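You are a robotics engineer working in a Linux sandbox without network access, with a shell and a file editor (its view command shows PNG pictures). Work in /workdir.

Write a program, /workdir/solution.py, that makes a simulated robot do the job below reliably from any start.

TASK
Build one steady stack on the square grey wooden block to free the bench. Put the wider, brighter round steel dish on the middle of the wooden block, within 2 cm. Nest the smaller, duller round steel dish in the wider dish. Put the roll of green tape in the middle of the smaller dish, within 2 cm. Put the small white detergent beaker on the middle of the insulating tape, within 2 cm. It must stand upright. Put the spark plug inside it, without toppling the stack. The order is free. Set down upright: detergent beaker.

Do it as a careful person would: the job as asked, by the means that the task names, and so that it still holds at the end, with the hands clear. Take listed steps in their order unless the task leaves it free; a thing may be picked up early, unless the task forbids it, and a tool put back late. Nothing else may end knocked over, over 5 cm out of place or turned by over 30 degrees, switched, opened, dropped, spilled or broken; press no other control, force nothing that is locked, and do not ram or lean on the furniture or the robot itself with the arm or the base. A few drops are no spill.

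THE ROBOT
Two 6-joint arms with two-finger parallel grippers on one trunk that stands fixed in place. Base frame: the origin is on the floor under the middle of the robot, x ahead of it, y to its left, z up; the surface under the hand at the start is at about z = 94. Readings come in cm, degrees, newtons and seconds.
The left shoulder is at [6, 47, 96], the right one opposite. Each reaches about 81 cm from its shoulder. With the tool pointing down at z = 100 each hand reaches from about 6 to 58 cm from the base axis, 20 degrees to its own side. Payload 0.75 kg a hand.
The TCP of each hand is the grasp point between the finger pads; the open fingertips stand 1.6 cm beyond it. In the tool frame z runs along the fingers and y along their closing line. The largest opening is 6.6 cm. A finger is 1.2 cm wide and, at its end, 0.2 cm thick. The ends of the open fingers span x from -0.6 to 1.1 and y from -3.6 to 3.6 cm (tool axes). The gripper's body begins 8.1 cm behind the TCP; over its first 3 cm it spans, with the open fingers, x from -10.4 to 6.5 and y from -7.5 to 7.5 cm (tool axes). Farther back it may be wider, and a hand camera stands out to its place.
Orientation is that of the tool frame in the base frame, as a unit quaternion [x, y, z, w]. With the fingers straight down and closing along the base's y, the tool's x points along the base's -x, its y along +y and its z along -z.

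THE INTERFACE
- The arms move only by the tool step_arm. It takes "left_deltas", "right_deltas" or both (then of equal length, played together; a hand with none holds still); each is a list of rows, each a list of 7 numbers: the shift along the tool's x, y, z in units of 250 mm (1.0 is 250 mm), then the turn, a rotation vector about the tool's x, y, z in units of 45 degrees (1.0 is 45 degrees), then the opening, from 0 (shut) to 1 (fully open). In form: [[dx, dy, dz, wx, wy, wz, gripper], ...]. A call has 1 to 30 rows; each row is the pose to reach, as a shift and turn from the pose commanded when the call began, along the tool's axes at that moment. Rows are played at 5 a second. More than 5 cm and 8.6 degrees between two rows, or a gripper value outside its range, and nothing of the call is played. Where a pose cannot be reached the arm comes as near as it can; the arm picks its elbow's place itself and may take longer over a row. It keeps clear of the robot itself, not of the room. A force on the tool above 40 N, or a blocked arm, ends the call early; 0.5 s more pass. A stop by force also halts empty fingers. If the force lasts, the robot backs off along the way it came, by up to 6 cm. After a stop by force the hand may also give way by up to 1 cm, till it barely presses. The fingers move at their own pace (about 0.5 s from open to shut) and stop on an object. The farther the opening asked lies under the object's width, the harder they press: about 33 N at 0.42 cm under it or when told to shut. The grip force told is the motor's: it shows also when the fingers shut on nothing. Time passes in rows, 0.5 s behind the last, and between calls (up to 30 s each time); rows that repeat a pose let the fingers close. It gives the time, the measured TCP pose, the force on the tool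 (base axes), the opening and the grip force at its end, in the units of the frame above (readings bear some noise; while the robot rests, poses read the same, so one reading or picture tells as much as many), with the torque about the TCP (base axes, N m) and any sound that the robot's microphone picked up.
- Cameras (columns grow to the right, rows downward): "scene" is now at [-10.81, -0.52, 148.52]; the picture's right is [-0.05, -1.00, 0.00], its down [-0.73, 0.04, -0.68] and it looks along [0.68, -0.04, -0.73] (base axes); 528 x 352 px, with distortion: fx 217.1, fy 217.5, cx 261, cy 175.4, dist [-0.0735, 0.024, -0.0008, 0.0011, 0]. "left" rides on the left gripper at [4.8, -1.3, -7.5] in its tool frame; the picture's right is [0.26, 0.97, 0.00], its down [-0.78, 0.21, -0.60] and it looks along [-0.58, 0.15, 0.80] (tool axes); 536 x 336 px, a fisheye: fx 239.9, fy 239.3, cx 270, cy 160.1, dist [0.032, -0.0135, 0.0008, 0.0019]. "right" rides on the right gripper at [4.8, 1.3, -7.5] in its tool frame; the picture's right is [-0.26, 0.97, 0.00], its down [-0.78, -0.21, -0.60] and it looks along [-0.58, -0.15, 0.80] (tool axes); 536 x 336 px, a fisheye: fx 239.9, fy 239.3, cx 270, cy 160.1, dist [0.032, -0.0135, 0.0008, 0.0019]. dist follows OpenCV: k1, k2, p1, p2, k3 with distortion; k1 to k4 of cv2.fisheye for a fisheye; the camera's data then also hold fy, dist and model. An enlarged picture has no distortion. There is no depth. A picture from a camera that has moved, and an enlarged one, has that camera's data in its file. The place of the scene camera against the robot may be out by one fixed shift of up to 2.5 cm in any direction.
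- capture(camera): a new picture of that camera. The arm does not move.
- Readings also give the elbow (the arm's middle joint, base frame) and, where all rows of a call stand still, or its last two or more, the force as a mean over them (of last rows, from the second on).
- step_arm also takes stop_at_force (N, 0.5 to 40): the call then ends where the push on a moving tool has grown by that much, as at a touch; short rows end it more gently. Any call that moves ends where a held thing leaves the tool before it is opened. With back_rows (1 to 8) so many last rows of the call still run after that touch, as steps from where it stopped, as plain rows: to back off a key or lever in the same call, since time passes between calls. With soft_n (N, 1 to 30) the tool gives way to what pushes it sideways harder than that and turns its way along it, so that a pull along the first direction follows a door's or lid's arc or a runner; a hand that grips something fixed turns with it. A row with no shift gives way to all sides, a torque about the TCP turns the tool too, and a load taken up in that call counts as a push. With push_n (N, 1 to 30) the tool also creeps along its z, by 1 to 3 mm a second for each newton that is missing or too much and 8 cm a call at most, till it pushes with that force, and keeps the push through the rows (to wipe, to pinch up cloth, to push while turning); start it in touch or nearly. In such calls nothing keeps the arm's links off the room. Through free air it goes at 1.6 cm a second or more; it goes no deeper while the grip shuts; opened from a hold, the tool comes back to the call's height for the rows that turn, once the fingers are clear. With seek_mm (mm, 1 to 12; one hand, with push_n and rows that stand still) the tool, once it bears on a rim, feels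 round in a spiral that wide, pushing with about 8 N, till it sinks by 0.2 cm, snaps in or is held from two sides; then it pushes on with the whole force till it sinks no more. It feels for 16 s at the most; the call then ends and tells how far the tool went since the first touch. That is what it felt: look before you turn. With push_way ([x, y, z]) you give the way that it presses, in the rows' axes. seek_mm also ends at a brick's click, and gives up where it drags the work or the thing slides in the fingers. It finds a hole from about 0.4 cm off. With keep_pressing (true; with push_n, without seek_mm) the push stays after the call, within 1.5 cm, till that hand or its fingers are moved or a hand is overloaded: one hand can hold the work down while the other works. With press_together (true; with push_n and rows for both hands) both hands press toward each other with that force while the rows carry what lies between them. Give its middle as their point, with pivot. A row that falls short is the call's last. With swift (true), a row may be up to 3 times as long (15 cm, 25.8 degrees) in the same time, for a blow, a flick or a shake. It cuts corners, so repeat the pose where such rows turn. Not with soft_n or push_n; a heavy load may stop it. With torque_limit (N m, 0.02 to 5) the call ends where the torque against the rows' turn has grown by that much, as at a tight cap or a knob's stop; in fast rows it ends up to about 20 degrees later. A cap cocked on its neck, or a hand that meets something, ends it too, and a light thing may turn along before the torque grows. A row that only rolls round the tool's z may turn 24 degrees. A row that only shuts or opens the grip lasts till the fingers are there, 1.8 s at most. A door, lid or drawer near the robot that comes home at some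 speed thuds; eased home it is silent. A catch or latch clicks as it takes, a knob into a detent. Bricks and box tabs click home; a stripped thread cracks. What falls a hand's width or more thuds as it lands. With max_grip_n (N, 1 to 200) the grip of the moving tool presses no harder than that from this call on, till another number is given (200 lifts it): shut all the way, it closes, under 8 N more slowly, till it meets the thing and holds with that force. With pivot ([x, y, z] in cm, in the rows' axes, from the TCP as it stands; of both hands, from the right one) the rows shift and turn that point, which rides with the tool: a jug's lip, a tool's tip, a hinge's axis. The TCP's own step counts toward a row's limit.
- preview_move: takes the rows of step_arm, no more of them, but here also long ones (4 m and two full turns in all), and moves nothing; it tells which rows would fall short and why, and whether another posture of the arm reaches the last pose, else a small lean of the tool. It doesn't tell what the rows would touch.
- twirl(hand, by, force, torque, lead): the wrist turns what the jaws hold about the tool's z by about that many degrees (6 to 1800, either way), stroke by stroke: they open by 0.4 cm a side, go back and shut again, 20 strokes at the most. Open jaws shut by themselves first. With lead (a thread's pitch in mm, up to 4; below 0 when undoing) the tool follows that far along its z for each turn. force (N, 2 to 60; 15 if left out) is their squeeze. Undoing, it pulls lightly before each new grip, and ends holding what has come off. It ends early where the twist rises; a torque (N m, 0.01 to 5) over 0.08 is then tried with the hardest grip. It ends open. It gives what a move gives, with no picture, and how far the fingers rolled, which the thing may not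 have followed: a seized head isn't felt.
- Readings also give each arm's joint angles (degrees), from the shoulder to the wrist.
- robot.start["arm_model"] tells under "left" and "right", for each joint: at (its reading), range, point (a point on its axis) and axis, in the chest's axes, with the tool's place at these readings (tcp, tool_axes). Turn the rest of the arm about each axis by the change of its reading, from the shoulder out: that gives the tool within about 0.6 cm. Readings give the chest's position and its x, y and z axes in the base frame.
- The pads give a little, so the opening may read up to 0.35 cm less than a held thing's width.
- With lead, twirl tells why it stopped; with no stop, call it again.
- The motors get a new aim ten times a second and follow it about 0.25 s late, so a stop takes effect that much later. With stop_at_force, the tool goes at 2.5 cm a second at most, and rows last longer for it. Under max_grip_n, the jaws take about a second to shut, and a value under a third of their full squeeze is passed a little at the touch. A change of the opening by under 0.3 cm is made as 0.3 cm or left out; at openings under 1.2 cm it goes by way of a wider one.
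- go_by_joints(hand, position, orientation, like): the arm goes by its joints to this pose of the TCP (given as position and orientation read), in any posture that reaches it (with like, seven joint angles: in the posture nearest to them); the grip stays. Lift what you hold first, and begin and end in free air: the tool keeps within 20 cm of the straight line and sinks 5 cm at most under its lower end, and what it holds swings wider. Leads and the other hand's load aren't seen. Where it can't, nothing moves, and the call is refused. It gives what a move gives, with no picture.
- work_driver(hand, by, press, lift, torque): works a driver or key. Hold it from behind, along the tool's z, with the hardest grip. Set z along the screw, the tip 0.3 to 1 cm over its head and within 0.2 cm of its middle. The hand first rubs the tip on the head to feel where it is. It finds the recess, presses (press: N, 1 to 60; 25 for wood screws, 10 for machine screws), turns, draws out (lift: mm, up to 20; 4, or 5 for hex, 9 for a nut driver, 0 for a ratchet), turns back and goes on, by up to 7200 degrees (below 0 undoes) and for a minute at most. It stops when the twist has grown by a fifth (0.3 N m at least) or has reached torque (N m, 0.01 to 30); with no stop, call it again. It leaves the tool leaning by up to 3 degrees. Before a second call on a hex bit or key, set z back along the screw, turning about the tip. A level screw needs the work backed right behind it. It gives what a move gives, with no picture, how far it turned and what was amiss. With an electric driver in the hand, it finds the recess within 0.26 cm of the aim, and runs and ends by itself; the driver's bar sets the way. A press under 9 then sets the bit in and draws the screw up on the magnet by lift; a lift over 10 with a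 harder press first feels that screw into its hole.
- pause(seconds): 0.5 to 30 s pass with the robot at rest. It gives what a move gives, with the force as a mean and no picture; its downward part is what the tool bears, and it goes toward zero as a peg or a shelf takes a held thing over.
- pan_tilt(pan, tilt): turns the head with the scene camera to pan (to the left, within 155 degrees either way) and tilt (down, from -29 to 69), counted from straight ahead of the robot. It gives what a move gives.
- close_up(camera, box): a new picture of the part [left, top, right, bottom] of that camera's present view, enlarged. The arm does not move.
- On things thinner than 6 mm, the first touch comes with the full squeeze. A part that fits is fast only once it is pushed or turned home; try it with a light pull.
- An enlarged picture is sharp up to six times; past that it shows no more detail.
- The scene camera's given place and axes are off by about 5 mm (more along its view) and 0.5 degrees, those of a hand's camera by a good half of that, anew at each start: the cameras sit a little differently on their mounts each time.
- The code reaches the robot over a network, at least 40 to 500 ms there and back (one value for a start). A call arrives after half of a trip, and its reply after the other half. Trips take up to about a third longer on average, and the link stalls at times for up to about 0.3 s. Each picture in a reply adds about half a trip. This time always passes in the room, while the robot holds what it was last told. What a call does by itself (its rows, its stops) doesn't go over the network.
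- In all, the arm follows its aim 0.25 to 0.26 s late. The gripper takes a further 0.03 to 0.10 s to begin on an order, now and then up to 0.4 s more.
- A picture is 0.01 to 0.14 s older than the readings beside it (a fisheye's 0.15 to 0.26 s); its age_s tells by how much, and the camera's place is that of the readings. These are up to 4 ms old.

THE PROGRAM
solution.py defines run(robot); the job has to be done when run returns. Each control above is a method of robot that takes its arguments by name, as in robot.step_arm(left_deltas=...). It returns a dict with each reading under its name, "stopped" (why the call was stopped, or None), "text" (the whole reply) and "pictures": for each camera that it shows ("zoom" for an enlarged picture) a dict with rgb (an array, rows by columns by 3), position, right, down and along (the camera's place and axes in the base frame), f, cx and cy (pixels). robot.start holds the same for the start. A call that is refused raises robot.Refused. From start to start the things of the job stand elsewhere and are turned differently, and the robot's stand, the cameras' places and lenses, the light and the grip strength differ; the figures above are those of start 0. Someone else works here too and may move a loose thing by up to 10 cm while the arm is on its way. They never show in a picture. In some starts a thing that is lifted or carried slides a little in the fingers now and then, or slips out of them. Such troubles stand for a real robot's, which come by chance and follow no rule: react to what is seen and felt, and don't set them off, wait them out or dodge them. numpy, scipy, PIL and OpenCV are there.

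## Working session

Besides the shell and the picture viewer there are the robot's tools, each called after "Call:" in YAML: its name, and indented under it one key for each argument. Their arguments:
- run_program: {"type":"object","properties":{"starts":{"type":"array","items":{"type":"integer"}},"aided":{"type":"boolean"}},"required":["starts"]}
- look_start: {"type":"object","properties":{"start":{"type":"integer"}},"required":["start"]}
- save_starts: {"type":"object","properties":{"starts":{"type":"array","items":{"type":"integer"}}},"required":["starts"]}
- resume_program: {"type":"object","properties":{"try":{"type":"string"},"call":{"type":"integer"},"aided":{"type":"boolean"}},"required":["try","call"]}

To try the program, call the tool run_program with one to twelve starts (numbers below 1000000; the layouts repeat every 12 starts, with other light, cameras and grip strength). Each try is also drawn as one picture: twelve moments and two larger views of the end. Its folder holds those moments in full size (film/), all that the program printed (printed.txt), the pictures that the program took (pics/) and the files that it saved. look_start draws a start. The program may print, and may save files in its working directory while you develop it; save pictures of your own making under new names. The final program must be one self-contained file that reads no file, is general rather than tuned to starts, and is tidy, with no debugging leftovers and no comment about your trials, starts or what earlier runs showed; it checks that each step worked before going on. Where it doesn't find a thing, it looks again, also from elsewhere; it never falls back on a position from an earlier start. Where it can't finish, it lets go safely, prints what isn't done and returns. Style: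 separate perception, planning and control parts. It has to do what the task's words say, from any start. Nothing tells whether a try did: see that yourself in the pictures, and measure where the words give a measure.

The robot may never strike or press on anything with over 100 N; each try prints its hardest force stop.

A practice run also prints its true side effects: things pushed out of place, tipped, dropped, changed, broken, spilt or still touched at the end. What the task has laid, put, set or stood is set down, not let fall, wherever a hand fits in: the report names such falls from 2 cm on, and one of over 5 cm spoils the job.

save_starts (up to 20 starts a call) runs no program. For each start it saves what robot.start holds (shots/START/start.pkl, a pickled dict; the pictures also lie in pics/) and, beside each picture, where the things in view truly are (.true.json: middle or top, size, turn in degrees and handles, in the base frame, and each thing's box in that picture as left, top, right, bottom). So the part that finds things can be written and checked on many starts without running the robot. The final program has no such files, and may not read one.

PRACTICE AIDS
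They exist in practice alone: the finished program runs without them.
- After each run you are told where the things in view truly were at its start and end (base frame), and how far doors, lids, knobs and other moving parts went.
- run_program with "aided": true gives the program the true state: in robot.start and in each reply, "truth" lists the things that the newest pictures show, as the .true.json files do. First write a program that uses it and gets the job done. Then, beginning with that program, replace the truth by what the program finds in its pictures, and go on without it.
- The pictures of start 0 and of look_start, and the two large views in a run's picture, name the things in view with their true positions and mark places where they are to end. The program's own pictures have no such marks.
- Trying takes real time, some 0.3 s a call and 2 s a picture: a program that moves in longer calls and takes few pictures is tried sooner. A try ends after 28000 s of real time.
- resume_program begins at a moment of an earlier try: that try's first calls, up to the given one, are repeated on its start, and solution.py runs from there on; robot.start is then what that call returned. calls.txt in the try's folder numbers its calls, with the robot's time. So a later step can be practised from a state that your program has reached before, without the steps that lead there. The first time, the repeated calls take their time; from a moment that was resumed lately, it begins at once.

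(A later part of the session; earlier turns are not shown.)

Call:
run_program:
  starts: [120,121,122,123,124,125,126,127,128,129,130,131]
  aided: true

```text
start 120: the program ran to its end; ended at 403 s after 203 calls; force stops 0; side effects: none; picture: runs/014_start120/film.png
truly, at the start (base frame, cm): steel parts dish middle [31.8, -31.6, 96.1], turned -92.0 degrees; wood offcut middle [30.5, -10.7, 96.5], turned -29.0 degrees; oil dish middle [32.4, 22.2, 95.7], turned 130.0 degrees; insulating tape middle [48.5, -2.8, 94.9], turned -160.0 degrees; beaker of detergent middle [46.7, -12.6, 97.8], turned 141.0 degrees; spark plug middle [39.3, 8.2, 95.2], turned 154.0 degrees; oiling brush middle [51.9, -31.5, 94.7], turned 90.0 degrees
truly, at the end (base frame, cm): steel parts dish middle [30.4, -10.0, 101.1], turned 21.0 degrees; wood offcut middle [30.5, -10.7, 96.5], turned -29.0 degrees; oil dish middle [30.5, -10.2, 102.1], turned 123.0 degrees; insulating tape middle [30.7, -10.2, 101.7], turned -157.0 degrees; beaker of detergent middle [30.6, -9.9, 106.5], turned 176.0 degrees; spark plug middle [30.8, -10.4, 106.7], turned -76.0 degrees; oiling brush middle [51.9, -31.5, 94.7], turned 90.0 degrees; empty clutch basket middle [59.0, -51.5, 96.6], turned -90.0 degrees; cork-lined clutch plate middle [58.0, -64.0, 94.2], turned -60.0 degrees; steel wash tray middle [62.5, -30.5, 97.7], turned -90.0 degrees
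The stack is complete.
real 872 s, 60 looks; #11 oil dish moved 5.2; #12 the small dish has moved; #29 dropped (4, 'lift', 1); #29 lost beaker

start 121: the program ran to its end; ended at 256 s after 145 calls; force stops 0; side effects: none; picture: runs/014_start121/film.png
truly, at the start (base frame, cm): steel parts dish middle [40.1, -12.3, 96.1], turned -167.0 degrees; wood offcut middle [37.8, 21.5, 96.5], turned -174.0 degrees; oil dish middle [42.6, 38.5, 95.7], turned 113.0 degrees; insulating tape middle [50.1, 17.0, 94.9], turned -9.0 degrees; beaker of detergent middle [47.4, 6.7, 97.8], turned 86.0 degrees; spark plug middle [54.0, 34.2, 95.2], turned -90.0 degrees; plastic water pitcher middle [42.5, -71.5, 103.3], turned 0.0 degrees; cork-lined clutch plate middle [63.0, -39.0, 94.2], turned -60.0 degrees; cork-lined clutch plate middle [64.0, -50.5, 94.2], turned -78.0 degrees; empty clutch basket middle [64.0, -26.5, 96.6], turned -90.0 degrees
truly, at the end (base frame, cm): steel parts dish middle [37.6, 21.9, 101.1], turned -155.0 degrees; wood offcut middle [37.8, 21.5, 96.5], turned -174.0 degrees; oil dish middle [37.5, 22.3, 102.1], turned 77.0 degrees; insulating tape middle [37.4, 22.2, 101.7], turned 1.0 degrees; beaker of detergent middle [37.7, 22.2, 106.5], turned 125.0 degrees; spark plug middle [38.1, 22.4, 106.7], turned 1.0 degrees; plastic water pitcher middle [42.5, -71.5, 103.3], turned 0.0 degrees; cork-lined clutch plate middle [63.0, -39.0, 94.2], turned -60.0 degrees; cork-lined clutch plate middle [64.0, -50.5, 94.2], turned -78.0 degrees; empty clutch basket middle [64.0, -26.5, 96.6], turned -90.0 degrees
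The stack is complete.
real 607 s, 45 looks; #26 dropped (4, 'carry', 0.3); #26 lost beaker; #35 lost spark plug

start 122: the program ran to its end; ended at 359 s after 183 calls; force stops 0; side effects: none; picture: runs/014_start122/film.png
truly, at the start (base frame, cm): steel parts dish middle [35.8, -49.8, 96.1], turned 42.0 degrees; wood offcut middle [31.6, -19.0, 96.5], turned 37.0 degrees; oil dish middle [39.5, 4.2, 95.7], turned 150.0 degrees; insulating tape middle [45.3, -22.5, 94.9], turned 96.0 degrees; beaker of detergent middle [45.9, -30.8, 97.8], turned -94.0 degrees; spark plug middle [46.5, -10.9, 95.2], turned 104.0 degrees; oiling brush middle [51.9, -51.5, 94.7], turned 90.0 degrees
truly, at the end (base frame, cm): steel parts dish middle [31.2, -19.2, 101.1], turned 128.0 degrees; wood offcut middle [31.6, -19.0, 96.5], turned 37.0 degrees; oil dish middle [31.3, -19.3, 102.1], turned 145.0 degrees; insulating tape middle [31.2, -19.3, 101.7], turned 117.0 degrees; beaker of detergent middle [31.5, -19.2, 106.5], turned -63.0 degrees; spark plug middle [32.0, -19.0, 106.7], turned 6.0 degrees; oiling brush middle [51.9, -51.5, 94.7], turned 90.0 degrees; steel wash tray middle [62.5, -50.5, 97.7], turned -90.0 degrees; empty clutch basket middle [59.0, -71.5, 96.6], turned -90.0 degrees
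truly, parts that move: degreaser spray trigger turns from 0 (shut) to 20 (open) degrees: -0 at the start, -0 to -0 on the way, -0 at the end; phone side key slides from 0 (shut) to 1 (open) mm: -0 at the start, -0 to -0 on the way, -0 at the end
The stack is complete.
real 829 s, 61 looks; #26 dropped (4, 'carry', 0.6); #26 lost beaker; #31 the right arm stopped early: stopped in row 5 (right hand): the held t; #31 lost beaker; #40 lost spark plug; #41 lost spark plug; #42 lost spark plug; #43 lost spark plug

start 123: the program ran to its end; ended at 275 s after 138 calls; force stops 1, the hardest at 40 N; side effects: none; picture: runs/014_start123/film.png
truly, at the start (base frame, cm): steel parts dish middle [42.9, -12.0, 96.1], turned -17.0 degrees; wood offcut middle [40.3, 12.6, 96.5], turned -10.0 degrees; oil dish middle [48.4, 38.9, 95.7], turned -157.0 degrees; insulating tape middle [54.1, 24.5, 94.9], turned -108.0 degrees; beaker of detergent middle [54.5, 13.7, 97.8], turned 98.0 degrees; spark plug middle [59.0, 34.2, 95.2], turned -90.0 degrees; plastic water pitcher middle [47.5, -71.5, 103.3], turned 0.0 degrees; cork-lined clutch plate middle [68.0, -39.0, 94.2], turned -60.0 degrees; cork-lined clutch plate middle [69.0, -50.5, 94.2], turned -78.0 degrees
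truly, at the end (base frame, cm): steel parts dish middle [40.9, 12.3, 101.1], turned -7.0 degrees; wood offcut middle [40.3, 12.6, 96.5], turned -9.0 degrees; oil dish middle [40.8, 12.3, 102.1], turned 169.0 degrees; insulating tape middle [40.8, 12.3, 101.7], turned -176.0 degrees; beaker of detergent middle [41.0, 12.4, 106.5], turned 95.0 degrees; spark plug middle [41.4, 12.6, 106.7], turned 5.0 degrees; plastic water pitcher middle [47.5, -71.5, 103.3], turned 0.0 degrees; cork-lined clutch plate middle [68.0, -39.0, 94.2], turned -60.0 degrees; cork-lined clutch plate middle [69.0, -50.5, 94.2], turned -78.0 degrees
The stack is complete.
real 642 s, 44 looks; #3 lost spark plug; #6 the left arm stopped early: stopped in row 4 (left hand): the force on; #21 dropped (3, 'carry', 0.4); #21 lost tape

start 124: the program ran to its end; ended at 269 s after 147 calls; force stops 0; side effects: tape was dropped, not set down; insulating tape was let fall 6 cm into its place; picture: runs/014_start124/film.png
truly, at the start (base frame, cm): steel parts dish middle [38.2, -9.8, 96.1], turned 135.0 degrees; wood offcut middle [36.2, 11.9, 96.5], turned 13.0 degrees; oil dish middle [36.7, 33.1, 95.7], turned 98.0 degrees; insulating tape middle [49.8, 19.9, 94.9], turned 130.0 degrees; beaker of detergent middle [50.7, 7.9, 97.8], turned -122.0 degrees; spark plug middle [50.0, 30.2, 95.2], turned 93.0 degrees; plastic water pitcher middle [42.5, -76.5, 103.3], turned 0.0 degrees; cork-lined clutch plate middle [63.0, -44.0, 94.2], turned -60.0 degrees; cork-lined clutch plate middle [64.0, -55.5, 94.2], turned -78.0 degrees; empty clutch basket middle [64.0, -31.5, 96.6], turned -90.0 degrees
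truly, at the end (base frame, cm): steel parts dish middle [36.6, 12.1, 101.1], turned 151.0 degrees; wood offcut middle [36.2, 11.9, 96.5], turned 13.0 degrees; oil dish middle [36.5, 12.0, 102.1], turned 68.0 degrees; insulating tape middle [36.5, 12.0, 101.7], turned 162.0 degrees; beaker of detergent middle [36.5, 12.1, 106.5], turned -127.0 degrees; spark plug middle [37.0, 12.0, 106.7], turned -4.0 degrees; plastic water pitcher middle [42.5, -76.5, 103.3], turned 0.0 degrees; cork-lined clutch plate middle [63.0, -44.0, 94.2], turned -60.0 degrees; cork-lined clutch plate middle [64.0, -55.5, 94.2], turned -78.0 degrees; empty clutch basket middle [64.0, -31.5, 96.6], turned -90.0 degrees
The stack is complete.
real 649 s, 47 looks; #2 lost spark plug; #20 dropped (3, 'carry', 0.8); #20 lost tape; #36 spark plu moved 9.4; #37 lost spark plug; #37 the spark plug is not seen in its place

start 125: the program ran to its end; ended at 276 s after 165 calls; force stops 0; side effects: none; picture: runs/014_start125/film.png
truly, at the start (base frame, cm): steel parts dish middle [39.0, -5.9, 96.1], turned 104.0 degrees; wood offcut middle [34.5, 13.3, 96.5], turned -95.0 degrees; oil dish middle [41.5, 33.3, 95.7], turned 106.0 degrees; insulating tape middle [49.6, 19.7, 94.9], turned 26.0 degrees; beaker of detergent middle [51.8, 9.4, 97.8], turned -57.0 degrees; spark plug middle [54.5, 36.7, 95.2], turned 177.0 degrees; plastic water pitcher middle [42.5, -76.5, 103.3], turned 0.0 degrees; cork-lined clutch plate middle [63.0, -44.0, 94.2], turned -60.0 degrees; cork-lined clutch plate middle [64.0, -55.5, 94.2], turned -78.0 degrees; empty clutch basket middle [64.0, -31.5, 96.6], turned -90.0 degrees
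truly, at the end (base frame, cm): steel parts dish middle [34.6, 13.4, 101.1], turned 34.0 degrees; wood offcut middle [34.5, 13.3, 96.5], turned -95.0 degrees; oil dish middle [34.4, 13.5, 102.1], turned 73.0 degrees; insulating tape middle [34.5, 13.4, 101.7], turned 5.0 degrees; beaker of detergent middle [35.0, 13.7, 106.5], turned -65.0 degrees; spark plug middle [35.3, 13.7, 106.6], turned -1.0 degrees; plastic water pitcher middle [42.5, -76.5, 103.3], turned 0.0 degrees; cork-lined clutch plate middle [63.0, -44.0, 94.2], turned -60.0 degrees; cork-lined clutch plate middle [64.0, -55.5, 94.2], turned -78.0 degrees; empty clutch basket middle [64.0, -31.5, 96.6], turned -90.0 degrees
The stack is complete.
real 625 s, 45 looks; #6 dropped (1, 'carry', 0.3); #6 lost wide dish

start 126: the program ran to its end; ended at 281 s after 179 calls; force stops 0; side effects: none; picture: runs/014_start126/film.png
truly, at the start (base frame, cm): steel parts dish middle [37.6, -6.8, 96.1], turned -171.0 degrees; wood offcut middle [34.7, 23.9, 96.5], turned -175.0 degrees; oil dish middle [38.6, 50.9, 95.7], turned -119.0 degrees; insulating tape middle [44.0, 36.8, 94.9], turned 119.0 degrees; beaker of detergent middle [49.5, 18.6, 97.8], turned 151.0 degrees; spark plug middle [54.9, 47.8, 95.2], turned 54.0 degrees; plastic water pitcher middle [42.5, -66.5, 103.3], turned 0.0 degrees; cork-lined clutch plate middle [64.0, -45.5, 94.2], turned -78.0 degrees; cork-lined clutch plate middle [63.0, -34.0, 94.2], turned -60.0 degrees; vice jaw middle [30.0, -88.0, 101.0], slid to 0.0 (shut 0.0, open 8.0); vice screw bar middle [22.5, -88.0, 98.6], turned to 0.0 degrees (shut 0.0, open 200.0)
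truly, at the end (base frame, cm): steel parts dish middle [34.4, 24.0, 101.1], turned 114.0 degrees; wood offcut middle [34.7, 24.3, 96.5], turned -176.0 degrees; oil dish middle [34.3, 24.1, 102.1], turned 68.0 degrees; insulating tape middle [34.2, 24.1, 101.7], turned 82.0 degrees; beaker of detergent middle [34.0, 24.2, 106.5], turned 135.0 degrees; spark plug middle [34.3, 24.3, 106.6], turned 0.0 degrees; plastic water pitcher middle [42.5, -66.5, 103.3], turned 0.0 degrees; cork-lined clutch plate middle [64.0, -45.5, 94.2], turned -78.0 degrees; cork-lined clutch plate middle [63.0, -34.0, 94.2], turned -60.0 degrees; vice jaw middle [30.0, -88.0, 101.0], slid to 0.0 (shut 0.0, open 8.0); vice screw bar middle [22.5, -88.0, 98.6], turned to 0.0 degrees (shut 0.0, open 200.0)
truly, parts that move: vice jaw slides from 0 (shut) to 80 (open) mm: 0 at the start, 0 to 0 on the way, 0 at the end; vice screw bar turns from 0 (shut) to 200 (open) degrees: 0 at the start, 0 to 0 on the way, 0 at the end; parts scale tare button slides from 0 (shut) to 2 (open) mm: -0 at the start, -0 to -0 on the way, -0 at the end
The stack is complete.
real 702 s, 51 looks; #6 dropped (1, 'carry', 0.7); #6 lost wide dish; #18 oil dish moved 10.0; #19 lost small dish; #19 the small dish is not seen in its place

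start 127: the program ran to its end; ended at 648 s after 277 calls; force stops 0; side effects: parts dish is still touched; picture: runs/014_start127/film.png
truly, at the start (base frame, cm): steel parts dish middle [60.8, 39.2, 96.1], turned 129.0 degrees; wood offcut middle [28.3, 56.4, 96.5], turned -50.0 degrees; oil dish middle [16.1, 80.4, 95.7], turned -141.0 degrees; insulating tape middle [41.7, 65.8, 94.9], turned 61.0 degrees; beaker of detergent middle [49.5, 60.8, 97.8], turned -45.0 degrees; spark plug middle [35.0, 74.4, 95.2], turned -54.0 degrees
truly, at the end (base frame, cm): steel parts dish middle [1.1, 44.0, 106.5], turned -93.0 degrees; wood offcut middle [28.2, 56.4, 96.5], turned -50.0 degrees; oil dish middle [16.1, 80.4, 95.7], turned -141.0 degrees; insulating tape middle [41.7, 65.8, 94.9], turned 61.0 degrees; beaker of detergent middle [49.5, 60.8, 97.8], turned -45.0 degrees; spark plug middle [35.0, 74.4, 95.2], turned -54.0 degrees
Not in place: wide dish, small dish, tape, beaker, spark plug.
real 1256 s, 66 looks; #3 lost spark plug; #17 the fingers did not close on the small dish; #20 the fingers did not close on the small dish; #23 the fingers did not close on the small dish; #26 the fingers did not close on the small dish; #29 the fingers did not close on the small dish; #32 the fingers did not close on the small dish; #35 the fingers did not close on the small dish

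start 128: the program ran to its end; ended at 268 s after 152 calls; force stops 0; side effects: none; picture: runs/014_start128/film.png
truly, at the start (base frame, cm): steel parts dish middle [44.1, -6.1, 96.1], turned 173.0 degrees; wood offcut middle [35.1, 17.1, 96.5], turned 111.0 degrees; oil dish middle [35.9, 40.1, 95.7], turned -66.0 degrees; insulating tape middle [50.7, 22.3, 94.9], turned 36.0 degrees; beaker of detergent middle [53.7, 11.6, 97.8], turned -139.0 degrees; spark plug middle [48.5, 34.9, 95.2], turned -73.0 degrees; plastic water pitcher middle [42.5, -71.5, 103.3], turned 0.0 degrees; cork-lined clutch plate middle [63.0, -39.0, 94.2], turned -60.0 degrees; cork-lined clutch plate middle [64.0, -50.5, 94.2], turned -78.0 degrees; empty clutch basket middle [64.0, -26.5, 96.6], turned -90.0 degrees
truly, at the end (base frame, cm): steel parts dish middle [34.9, 17.3, 101.1], turned -178.0 degrees; wood offcut middle [35.1, 17.1, 96.5], turned 112.0 degrees; oil dish middle [35.0, 17.5, 102.1], turned -89.0 degrees; insulating tape middle [35.1, 17.4, 101.7], turned 19.0 degrees; beaker of detergent middle [35.1, 17.3, 106.5], turned -147.0 degrees; spark plug middle [35.7, 17.5, 106.7], turned 5.0 degrees; plastic water pitcher middle [42.5, -71.5, 103.3], turned 0.0 degrees; cork-lined clutch plate middle [63.0, -39.0, 94.2], turned -60.0 degrees; cork-lined clutch plate middle [64.0, -50.5, 94.2], turned -78.0 degrees; empty clutch basket middle [64.0, -26.5, 96.6], turned -90.0 degrees
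The stack is complete.
real 641 s, 47 looks; #8 the wooden block is not seen in its place; #16 dropped (2, 'carry', 0.8); #16 lost small dish

start 129: the program ran to its end; ended at 318 s after 177 calls; force stops 0; side effects: none; picture: runs/014_start129/film.png
truly, at the start (base frame, cm): steel parts dish middle [31.6, -10.4, 96.1], turned 119.0 degrees; wood offcut middle [31.2, 14.2, 96.5], turned 100.0 degrees; oil dish middle [35.6, 39.9, 95.7], turned -26.0 degrees; insulating tape middle [47.0, 19.0, 94.9], turned -90.0 degrees; beaker of detergent middle [45.2, 10.8, 97.8], turned -26.0 degrees; spark plug middle [44.6, 28.6, 95.2], turned -170.0 degrees; plastic water pitcher middle [37.5, -76.5, 103.3], turned 0.0 degrees; cork-lined clutch plate middle [58.0, -44.0, 94.2], turned -60.0 degrees; cork-lined clutch plate middle [59.0, -55.5, 94.2], turned -78.0 degrees; empty clutch basket middle [59.0, -31.5, 96.6], turned -90.0 degrees
truly, at the end (base frame, cm): steel parts dish middle [31.5, 13.8, 101.1], turned 138.0 degrees; wood offcut middle [31.2, 14.1, 96.5], turned 101.0 degrees; oil dish middle [31.3, 14.0, 102.1], turned -69.0 degrees; insulating tape middle [31.3, 13.9, 101.7], turned -111.0 degrees; beaker of detergent middle [31.6, 14.1, 106.5], turned -38.0 degrees; spark plug middle [32.0, 14.3, 106.7], turned -2.0 degrees; plastic water pitcher middle [37.5, -76.5, 103.3], turned 0.0 degrees; cork-lined clutch plate middle [58.0, -44.0, 94.2], turned -60.0 degrees; cork-lined clutch plate middle [59.0, -55.5, 94.2], turned -78.0 degrees; empty clutch basket middle [59.0, -31.5, 96.6], turned -90.0 degrees
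The stack is complete.
real 722 s, 57 looks; #33 dropped (5, 'carry', 0.6); #33 lost spark plug; #47 the left arm stopped early: stopped in row 6 (left hand): the held thi; #47 lost spark plug

start 130: the program ran to its end; ended at 269 s after 127 calls; force stops 0; side effects: none; picture: runs/014_start130/film.png
truly, at the start (base frame, cm): steel parts dish middle [43.5, -13.1, 96.1], turned -37.0 degrees; wood offcut middle [35.8, 29.0, 96.5], turned 35.0 degrees; oil dish middle [36.6, 47.7, 95.7], turned 20.0 degrees; insulating tape middle [52.5, 24.5, 94.9], turned -167.0 degrees; beaker of detergent middle [42.3, 3.7, 97.8], turned -140.0 degrees; spark plug middle [54.8, 32.3, 95.2], turned 33.0 degrees; plastic water pitcher middle [42.5, -71.5, 103.3], turned 0.0 degrees; cork-lined clutch plate middle [63.0, -39.0, 94.2], turned -60.0 degrees; cork-lined clutch plate middle [64.0, -50.5, 94.2], turned -78.0 degrees; empty clutch basket middle [64.0, -26.5, 96.6], turned -90.0 degrees
truly, at the end (base frame, cm): steel parts dish middle [35.9, 28.8, 101.1], turned -22.0 degrees; wood offcut middle [35.8, 29.0, 96.5], turned 35.0 degrees; oil dish middle [35.8, 28.9, 102.1], turned -25.0 degrees; insulating tape middle [36.0, 28.9, 101.7], turned 172.0 degrees; beaker of detergent middle [36.2, 29.1, 106.5], turned -141.0 degrees; spark plug middle [36.6, 29.1, 106.7], turned 0.0 degrees; plastic water pitcher middle [42.5, -71.5, 103.3], turned 0.0 degrees; cork-lined clutch plate middle [63.0, -39.0, 94.2], turned -60.0 degrees; cork-lined clutch plate middle [64.0, -50.5, 94.2], turned -78.0 degrees; empty clutch basket middle [64.0, -26.5, 96.6], turned -90.0 degrees
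The stack is complete.
real 635 s, 44 looks; #34 dropped (5, 'carry', 0.85); #34 lost spark plug

start 131: the program ran to its end; ended at 359 s after 221 calls; force stops 0; side effects: none; picture: runs/014_start131/film.png
truly, at the start (base frame, cm): steel parts dish middle [35.5, -1.3, 96.1], turned 95.0 degrees; wood offcut middle [39.3, 19.1, 96.5], turned -174.0 degrees; oil dish middle [45.2, 46.2, 95.7], turned -3.0 degrees; insulating tape middle [52.5, 14.8, 94.9], turned 9.0 degrees; beaker of detergent middle [48.2, 5.6, 97.8], turned 81.0 degrees; spark plug middle [43.5, 34.1, 95.2], turned -177.0 degrees; plastic water pitcher middle [42.5, -71.5, 103.3], turned 0.0 degrees; cork-lined clutch plate middle [63.0, -39.0, 94.2], turned -60.0 degrees; cork-lined clutch plate middle [64.0, -50.5, 94.2], turned -78.0 degrees; empty clutch basket middle [64.0, -26.5, 96.6], turned -90.0 degrees
truly, at the end (base frame, cm): steel parts dish middle [39.4, 19.0, 101.1], turned 145.0 degrees; wood offcut middle [39.3, 19.1, 96.5], turned -174.0 degrees; oil dish middle [39.5, 19.0, 102.1], turned -41.0 degrees; insulating tape middle [39.6, 18.9, 101.7], turned 35.0 degrees; beaker of detergent middle [39.7, 19.0, 106.5], turned -13.0 degrees; spark plug middle [40.2, 18.8, 106.7], turned -6.0 degrees; plastic water pitcher middle [42.5, -71.5, 103.3], turned 0.0 degrees; cork-lined clutch plate middle [63.0, -39.0, 94.2], turned -60.0 degrees; cork-lined clutch plate middle [64.0, -50.5, 94.2], turned -78.0 degrees; empty clutch basket middle [64.0, -26.5, 96.6], turned -90.0 degrees
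The stack is complete.
real 780 s, 54 looks; #5 dropped (1, 'lift', 1); #5 lost wide dish; #26 dropped (3, 'lift', 1); #26 lost tape; #36 dropped (4, 'lift', 1); #36 lost beaker
```

```bash
cd /workdir && ls && wc -l src/*.py && ls runs | tail -30
```

```text
__pycache__
build.sh
dev
inj.sh
pics
runs
shots
solution.py
src
start0
  112 src/a_geometry.py
  301 src/b_models.py
  517 src/c_perception.py
  399 src/d_planning.py
  183 src/e_control.py
  413 src/f_task.py
 1925 total
012_start24
012_start25
012_start26
012_start27
012_start30
012_start31
013_start100
013_start101
013_start102
013_start103
013_start104
013_start105
013_start106
013_start107
013_start108
013_start109
013_start110
013_start111
014_start120
014_start121
014_start122
014_start123
014_start124
014_start125
014_start126
014_start127
014_start128
014_start129
014_start130
014_start131
```

```bash
cd /workdir && cat src/f_task.py
```

```text
# ============================================================================
# Task
# ============================================================================

class Impasse(Exception):
    """The job cannot be taken any further."""


class Explorer:
    """Moves the arms about the bench and keeps the scene up to date with what the cameras show."""

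    def __init__(self, robot):
        link = Link(robot)
        self.arms = [Arm(link, hand) for hand in ("left", "right")]
        self.head = Head(link)
        self.scene = Scene()
        self.planner = Planner(self.scene, self.arms)
        self.block = self.scene.things[0]
        self.move = None

    def load(self, arm):
        """Points on what an arm holds, in its tool frame, or None."""
        if self.scene.held is not None and self.move.arm is arm:
            return transform(inverse(self.move.grasp.pose), self.scene.held.shape.skin)
        return None

    def travel(self, arm, joints):
        """Take an arm to a posture, over everything that is in the way, with the other one parked."""
        if joints is not arm.PARKED:
            self.park(other for other in self.arms if other is not arm)
        load = self.load(arm)
        route = self.planner.route(arm.kinematics, arm.joints, joints, max(arm.opening, arm.width), load)
        arm.follow(route, 3.6 if load is None else 2.4)

    def park(self, arms):
        for arm in arms:
            if np.abs(arm.joints - arm.PARKED)[:3].max() > 12:
                self.travel(arm, arm.PARKED)

    def look(self, arm):
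        """Take a hand picture; update the load, the arm's error and the things. Gives those seen."""
        covariance = arm.kinematics.predict(arm.joints)
        view, loaded = arm.view(), self.load(arm) is not None
        if loaded:
            self._check_load(view)
        mount = inverse(arm.pose) @ view.pose
        seen, information = self.scene.register(view, Prior(view.pose, covariance, origin(arm.pose)))
        if len(seen) >= 2 or any(arm.sighted or thing.sightings for thing in seen):
            arm.kinematics.correct(view.pose @ inverse(mount), information)
            arm.sighted = True
            for other in self.arms:
                if not other.sighted:
                    other.kinematics.stand_beside(arm.kinematics)
        for thing in self.scene.standing() if arm.sighted else []:
            if thing in seen:
                self.scene.confirm(thing)
            elif self.scene.denies(view, thing):
                thing.confirmed = False
        if loaded:
            self.scene.held.pose = arm.pose @ inverse(self.move.grasp.pose)
        return view, seen

    def _check_load(self, view):
        """Measure how the load sits in the fingers, and leave it out of the picture."""
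        move, held = self.move, self.scene.held
        held.pose, move.looks = move.arm.pose @ inverse(move.grasp.pose), move.looks + 1
        if self.scene.track(view, held, move.arm.pose @ shift(Gripper.TIP), fresh=move.looks == 1):
            move.grasp = replace(move.grasp, pose=inverse(held.pose) @ move.arm.pose)
            move.unseen = 0
        else:
            move.unseen += 1
            if move.unseen <= 2 or not move.grasp.fits(move.arm.width):
                raise Setback(f"the {held.name} is not seen in the hand")
        view.hide(held.skin())

    def watch(self, arm, thing):
        """Make sure from where the hand is that a thing is in its place, and that nothing near has moved.

        Gives what is seen of the thing's pile.
        """
        view, seen = self.look(arm)
        pile, others = self.scene.pile(thing), self.scene.standing()
        glimpsed = [other for other in pile if other in self.scene.in_view(view)]
        if glimpsed and all(support(view, other, others)[0] < other.proof for other in glimpsed):
            thing.confirmed = False
        for other in others:
            if ((other.suspect or other is thing and not thing.confirmed) and norm(other.place - thing.place) < 16
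                    and other.on_bench() and self.scene.pile(other) == [other]):
                before = other.place
                if self.scene.find(view, other, before, 13) and norm(other.place - before) > 1:
                    raise Setback(f"the {other.name} has moved")
        return [other for other in pile if other in seen and thing.confirmed]

    def nearest_arm(self, point):
        if self.scene.held is not None:
            return self.move.arm
        return min(self.arms, key=lambda arm: norm(point - arm.kinematics.shoulder) - 16 * arm.sighted)

    def look_at(self, arm, point, distance):
        if self.load(arm) is None:
            arm.opening = Gripper.OPEN
        self.travel(arm, self.planner.viewpoint(arm.kinematics, point, distance, self.load(arm)))
        return self.look(arm)

    def acquaint(self, arm, point):
        """Calibrate an arm on the confirmed things that stand nearest to a point."""
        landmarks = sorted((t.place for t in self.scene.standing() if t.confirmed), key=lambda p: norm(p - point))
        for count, distance in ((3, 28), (2, 24), (5, 28)):
            if landmarks and not arm.sighted:
                self.look_at(arm, np.mean(landmarks[:count], axis=0), distance)

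    def survey(self, point, anyhow, distance=28, about=None):
        """Look down on a point with a hand; drop the beliefs it disproves and seek the missing things."""
        arm = self.nearest_arm(point)
        if any(other.sighted for other in self.arms):
            self.acquaint(arm, point)
        view, _ = self.look_at(arm, point, distance)
        for thing in self.scene.standing():
            if arm.sighted and not thing.confirmed and (thing is about or self.scene.denies(view, thing)):
                self.scene.refute(thing)
        for thing in self.scene.missing():
            self.scene.find(view, thing, point, 19 + 3 * thing.shape.radius, anyhow)

    def scan(self, pan, anyhow):
        """Search a head picture for the missing things."""
        self.park(self.arms)
        view = self.head.view(pan, self.arms)
        for _ in range(2):
            for thing in self.scene.missing():
                around = (view.aim(), 55) if self.block.pose is None else (self.block.place, 48)
                self.scene.find(view, thing, *around, anyhow)
            expected = view.pose
            self.scene.register(view, Prior.within(view.pose, (0.2, 0.2, 0.8, 0.3, 0.3, 0.1)))
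            self.head.correction = view.pose @ inverse(expected) @ self.head.correction

    def sweep(self, angle, anyhow):
        """Survey the bench beside the middle of the known things."""
        known = [thing for thing in self.scene.standing() if thing.confirmed] or self.scene.standing()
        if known:
            middle = np.mean([thing.place for thing in known], axis=0) * (1, 1, 0) + BENCH_Z * Z
            swing = turn(Z, angle, self.nearest_arm(middle).kinematics.shoulder)
            self.survey(transform(swing, middle[None])[0], anyhow)

    def locate(self, wanted, looks):
        """Take further looks, each a (method, angle), until the wanted things are confirmed."""
        def lacking():
            return [thing for thing in wanted if not thing.confirmed and thing is not self.scene.held]

        def verify():
            for thing, distance in product(wanted, (22, 26)):
                if thing in lacking() and thing.pose is not None:
                    self.survey(thing.place, True, distance, about=thing)

        verify()
        for thing in wanted:
            if thing in lacking() and thing.last_pose is not None:
                self.survey(origin(thing.last_pose) * (1, 1, 0) + BENCH_Z * Z, True)
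                verify()
        for method, angle in looks:
            if lacking():
                method(angle, True)
                verify()
        return not lacking()


class Handler(Explorer):
    """Picks things up and sets them down, checking each step with the hand's camera."""

    def pick(self, move):
        arm, thing, grasp = move.arm, move.thing, move.grasp
        self.move, arm.opening = move, grasp.opening
        move.pickup, move.floor = thing.pose @ grasp.pose, thing.skin()[:, 2].min()
        self.travel(arm, arm.kinematics.inverse(arm.kinematics.eased(backed_off(move.pickup, HOVER))))
        for _ in range(2):
            if thing not in self.watch(arm, thing):
                self.scene.refute(thing)
                raise Setback(f"the {thing.name} is not seen in its place")
            arm.reach(backed_off(thing.pose @ grasp.pose, APPROACH), within=0.25)
        arm.glide(thing.pose @ grasp.pose, 0.7, free=False)
        arm.grip(0.0, grasp.force)
        if not grasp.fits(arm.width):
            thing.confirmed = False
            raise Setback(f"the fingers did not close on the {thing.name}")
        self.scene.held, move.pickup = thing, arm.pose
        move.grasp = replace(grasp, pose=inverse(thing.pose) @ arm.pose)
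        arm.lift(4.0)
        self.look(arm)

    def placing(self):
        """Choose how to set the load down as it is now held: at its goal if that can be, or else aside.

        Gives which of the goal's options to take and the slack that it needs, or None.
        """
        move = self.move
        ready = move.goal.base is None or move.goal.base.confirmed
        for aside in (False, True) if ready and move.unseen < 2 and move.setbacks < 4 else (True,):
            move.goal = self.planner.aside(move.thing) if aside else move.goal
            for slack in (0.0, 0.3, 0.6):
                costs = self.planner.place_costs(move.arm, move.thing, move.grasp, move.goal, slack)
                if np.isfinite(costs.min()):
                    return costs.argmin(), slack
        return None

    def place(self):
        move, plan = self.move, self.placing()
        if plan is None or move.setbacks > 6:
            self.put_back()
            return
        arm, thing, goal, (choice, slack) = move.arm, move.thing, move.goal, plan

        def tool(height):
            return raised(goal.options(thing, move.grasp)[0][choice] @ move.grasp.pose, height)

        def check():
            if goal.base is None:
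                self.look(arm)
            assured = goal.base is None or self.watch(arm, goal.base)
            if not assured and not goal.base.confirmed:
                raise Setback(f"the {goal.base.name} is not seen in its place")
            if np.isinf(self.planner.place_costs(arm, thing, move.grasp, goal, slack + 0.4)[choice]):
                raise Setback(f"the {thing.name} has shifted in the hand")
            return assured

        self.travel(arm, arm.kinematics.inverse(arm.kinematics.eased(tool(HOVER + 1))))
        assured = check()
        arm.reach(arm.kinematics.eased(tool(3.5)), within=0.2)
        if not check() and not assured and move.setbacks == 0:
            goal.base.confirmed = False
            raise Setback(f"the {goal.base.name} is hidden from the hand")
        for _ in range(3):
            arm.reach(tool(1.5), within=0.2)
            check()
            if arm.is_at(tool(1.5), 0.35):
                break
        self.leave(tool(-0.15), goal.release(move.grasp))

    def put_back(self):
        """Lower the load, as it hangs in the fingers, on to the place it came from."""
        move, arm = self.move, self.move.arm
        tool = raised(move.pickup, move.floor - transform(move.pickup, self.load(arm))[:, 2].min())
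        self.travel(arm, arm.kinematics.inverse(arm.kinematics.eased(raised(tool, HOVER))))
        self.leave(tool, move.grasp.opening)

    def leave(self, tool, opening):
        """Lower the hand to a pose, let go of the load, get clear and look at it."""
        move, arm = self.move, self.move.arm
        arm.glide(tool, 0.5, free=False)
        arm.release(opening)
        self.scene.held = None
        move.thing.expect(tool @ inverse(move.grasp.pose))
        self.withdraw()
        self.move = None
        self.look(arm)

    def withdraw(self):
        """Take the hand up and away from what it was about to take or to leave."""
        arm = self.move.arm
        if self.scene.held is None:
            with suppress(OutOfReach):
                arm.glide(arm.kinematics.eased(backed_off(arm.pose, HOVER)))
                return
        arm.lift(HOVER)

    def regain(self):
        """After a setback in a move, find out whether the load is still in the hand, and get clear."""
        move, held = self.move, self.scene.held
        if move is None:
            return
        if held is None:
            self.planner.failed.append(move.pickup)
        else:
            move.setbacks += 1
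            move.arm.grip(0.0)
            held.pose = move.arm.pose @ inverse(move.grasp.pose)
            if not move.grasp.fits(move.arm.width):
                self.scene.held = None
                held.pose = raised(held.pose, BENCH_Z - held.skin()[:, 2].min())
                held.lose()
        if self.scene.held is None and move.arm.opening == 0:
            move.arm.release(move.grasp.release)
        try:
            if self.planner.is_low(move.arm.pose):
                self.withdraw()
        finally:
            self.move = None if self.scene.held is None else move


class Job(Handler):
    """Builds the stack from the bottom up, and repairs it where it is not as it should be."""

    STEPS = 32
    FRESH, SETTLED = 1.1, 1.7

    def __init__(self, robot):
        super().__init__(robot)
        self.pieces = self.scene.things[1:]
        self.cup, self.plug = self.pieces[-2:]
        self.goals = {thing: (Inside if thing is self.plug else OnTop)(base)
                      for base, thing in zip(self.scene.things, self.pieces)}
        self.hemmed_in = None
        self.cup_in_doubt = False
        self.looks = [(self.scan, 0), (self.sweep, 0), (self.sweep, 25), (self.sweep, -25), (self.scan, 30),
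                      (self.scan, -30), (self.sweep, 48), (self.sweep, -48)]

    def meets_goal(self, thing, within=SETTLED):
        goal = self.goals[thing]
        return {thing, goal.base} <= set(self.scene.standing()) and goal.met_by(thing, within)

    def stacked(self):
        """The things that are in their places, from the bottom up."""
        done = list(takewhile(self.meets_goal, self.pieces))
        return done if not done or self.meets_goal(done[-1], self.FRESH) else done[:-1]

    def next_move(self, stacked):
        """Clear the stack of what lies in it out of turn, or else add the next thing to it."""
        self.scene.widen_area()
        if self.meets_goal(self.plug):
            self.plug.lose()
            self.cup_in_doubt = True
        strays = [thing for thing in self.pieces[len(stacked) + 1:] if thing.confirmed
                  and (thing is self.hemmed_in or not thing.on_bench())]
        thing = max(strays, key=lambda stray: stray.place[2], default=self.pieces[len(stacked)])
        move = (self.planner.direct(thing, self.planner.aside(thing)) if strays
                else self.planner.move(thing, self.goals[thing]))
        if not np.isfinite(move.cost) and stacked and np.isfinite(
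                Planner(self.scene, self.arms, ignored=stacked).direct(thing, None).cost):
            self.hemmed_in = thing
            move = self.planner.direct(stacked[-1], self.planner.aside(stacked[-1]))
        if not np.isfinite(move.cost):
            raise Impasse(f"no hand can take the {thing.name} to its place")
        return move

    def get_bearings(self):
        """Find the things with the head, and then with a hand, which calibrates its arm on them."""
        for count, (method, angle) in enumerate(self.looks):
            if not any(arm.sighted for arm in self.arms) or self.scene.missing() and count < 4:
                method(angle, False)
        if not any(arm.sighted for arm in self.arms):
            raise Impasse("the things of the job are not found")

    def peer_into_cup(self):
        """Look down into the beaker to see whether the plug is in it."""
        if self.plug.pose is not None:
            self.plug.lose()
        mouth = self.cup.place + self.cup.shape.height * Z
        for distance in (13, 17, 11):
            view, seen = self.look_at(self.nearest_arm(mouth), mouth, distance)
            if self.cup in seen and self.scene.find_inside(view, self.plug, self.cup):
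                break

    def take_stock(self):
        """Make sure of the stack and of the next thing; gives the things that are in their places."""
        if not any(arm.sighted for arm in self.arms):
            self.get_bearings()
        while True:
            wanted = self.scene.things[:len(self.stacked()) + 2]
            if self.cup_in_doubt and self.plug in wanted and self.locate(wanted[:-1], self.looks):
                self.cup_in_doubt = False
                self.peer_into_cup()
            if not self.locate(wanted, self.looks):
                raise Impasse("not found: " + ", ".join(t.name for t in wanted if not t.confirmed))
            if len(self.stacked()) + 1 < len(wanted) or len(wanted) == len(self.scene.things):
                return self.stacked()

    def advance(self):
        """Make one move; tell whether there is more to do."""
        if self.scene.held is None:
            stacked = self.take_stock()
            if len(stacked) == len(self.pieces):
                return False
            move = self.next_move(stacked)
            if not move.arm.sighted:
                self.acquaint(move.arm, move.thing.place)
                return True
            self.pick(move)
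        elif self.move.goal.base is not None:
            self.locate([self.move.goal.base], [])
        thing = self.move.thing
        self.cup_in_doubt |= isinstance(self.move.goal, Inside)
        self.place()
        if thing is self.hemmed_in:
            self.hemmed_in = None
        return True

    def retire(self):
        """Leave the hands empty and clear of the bench."""
        if self.scene.held is not None:
            self.put_back()
        self.park(self.arms)
        return False

    def persist(self, step, times):
        """Repeat a step while it has more to do, getting clear after each setback."""
        for _ in range(times):
            try:
                self.regain()
                if not step():
                    return
            except Setback as setback:
                print(f"Looking again: {setback}.")

    def run(self):
        try:
            self.persist(self.advance, self.STEPS)
        except Impasse as impasse:
            print(f"Stopping: {impasse}.")
        self.persist(self.retire, 4)
        undone = [thing.name for thing in self.pieces[len(list(takewhile(self.meets_goal, self.pieces))):]]
        print("Not in place: " + ", ".join(undone) + "." if undone else "The stack is complete.")


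def run(robot):
    Job(robot).run()
```

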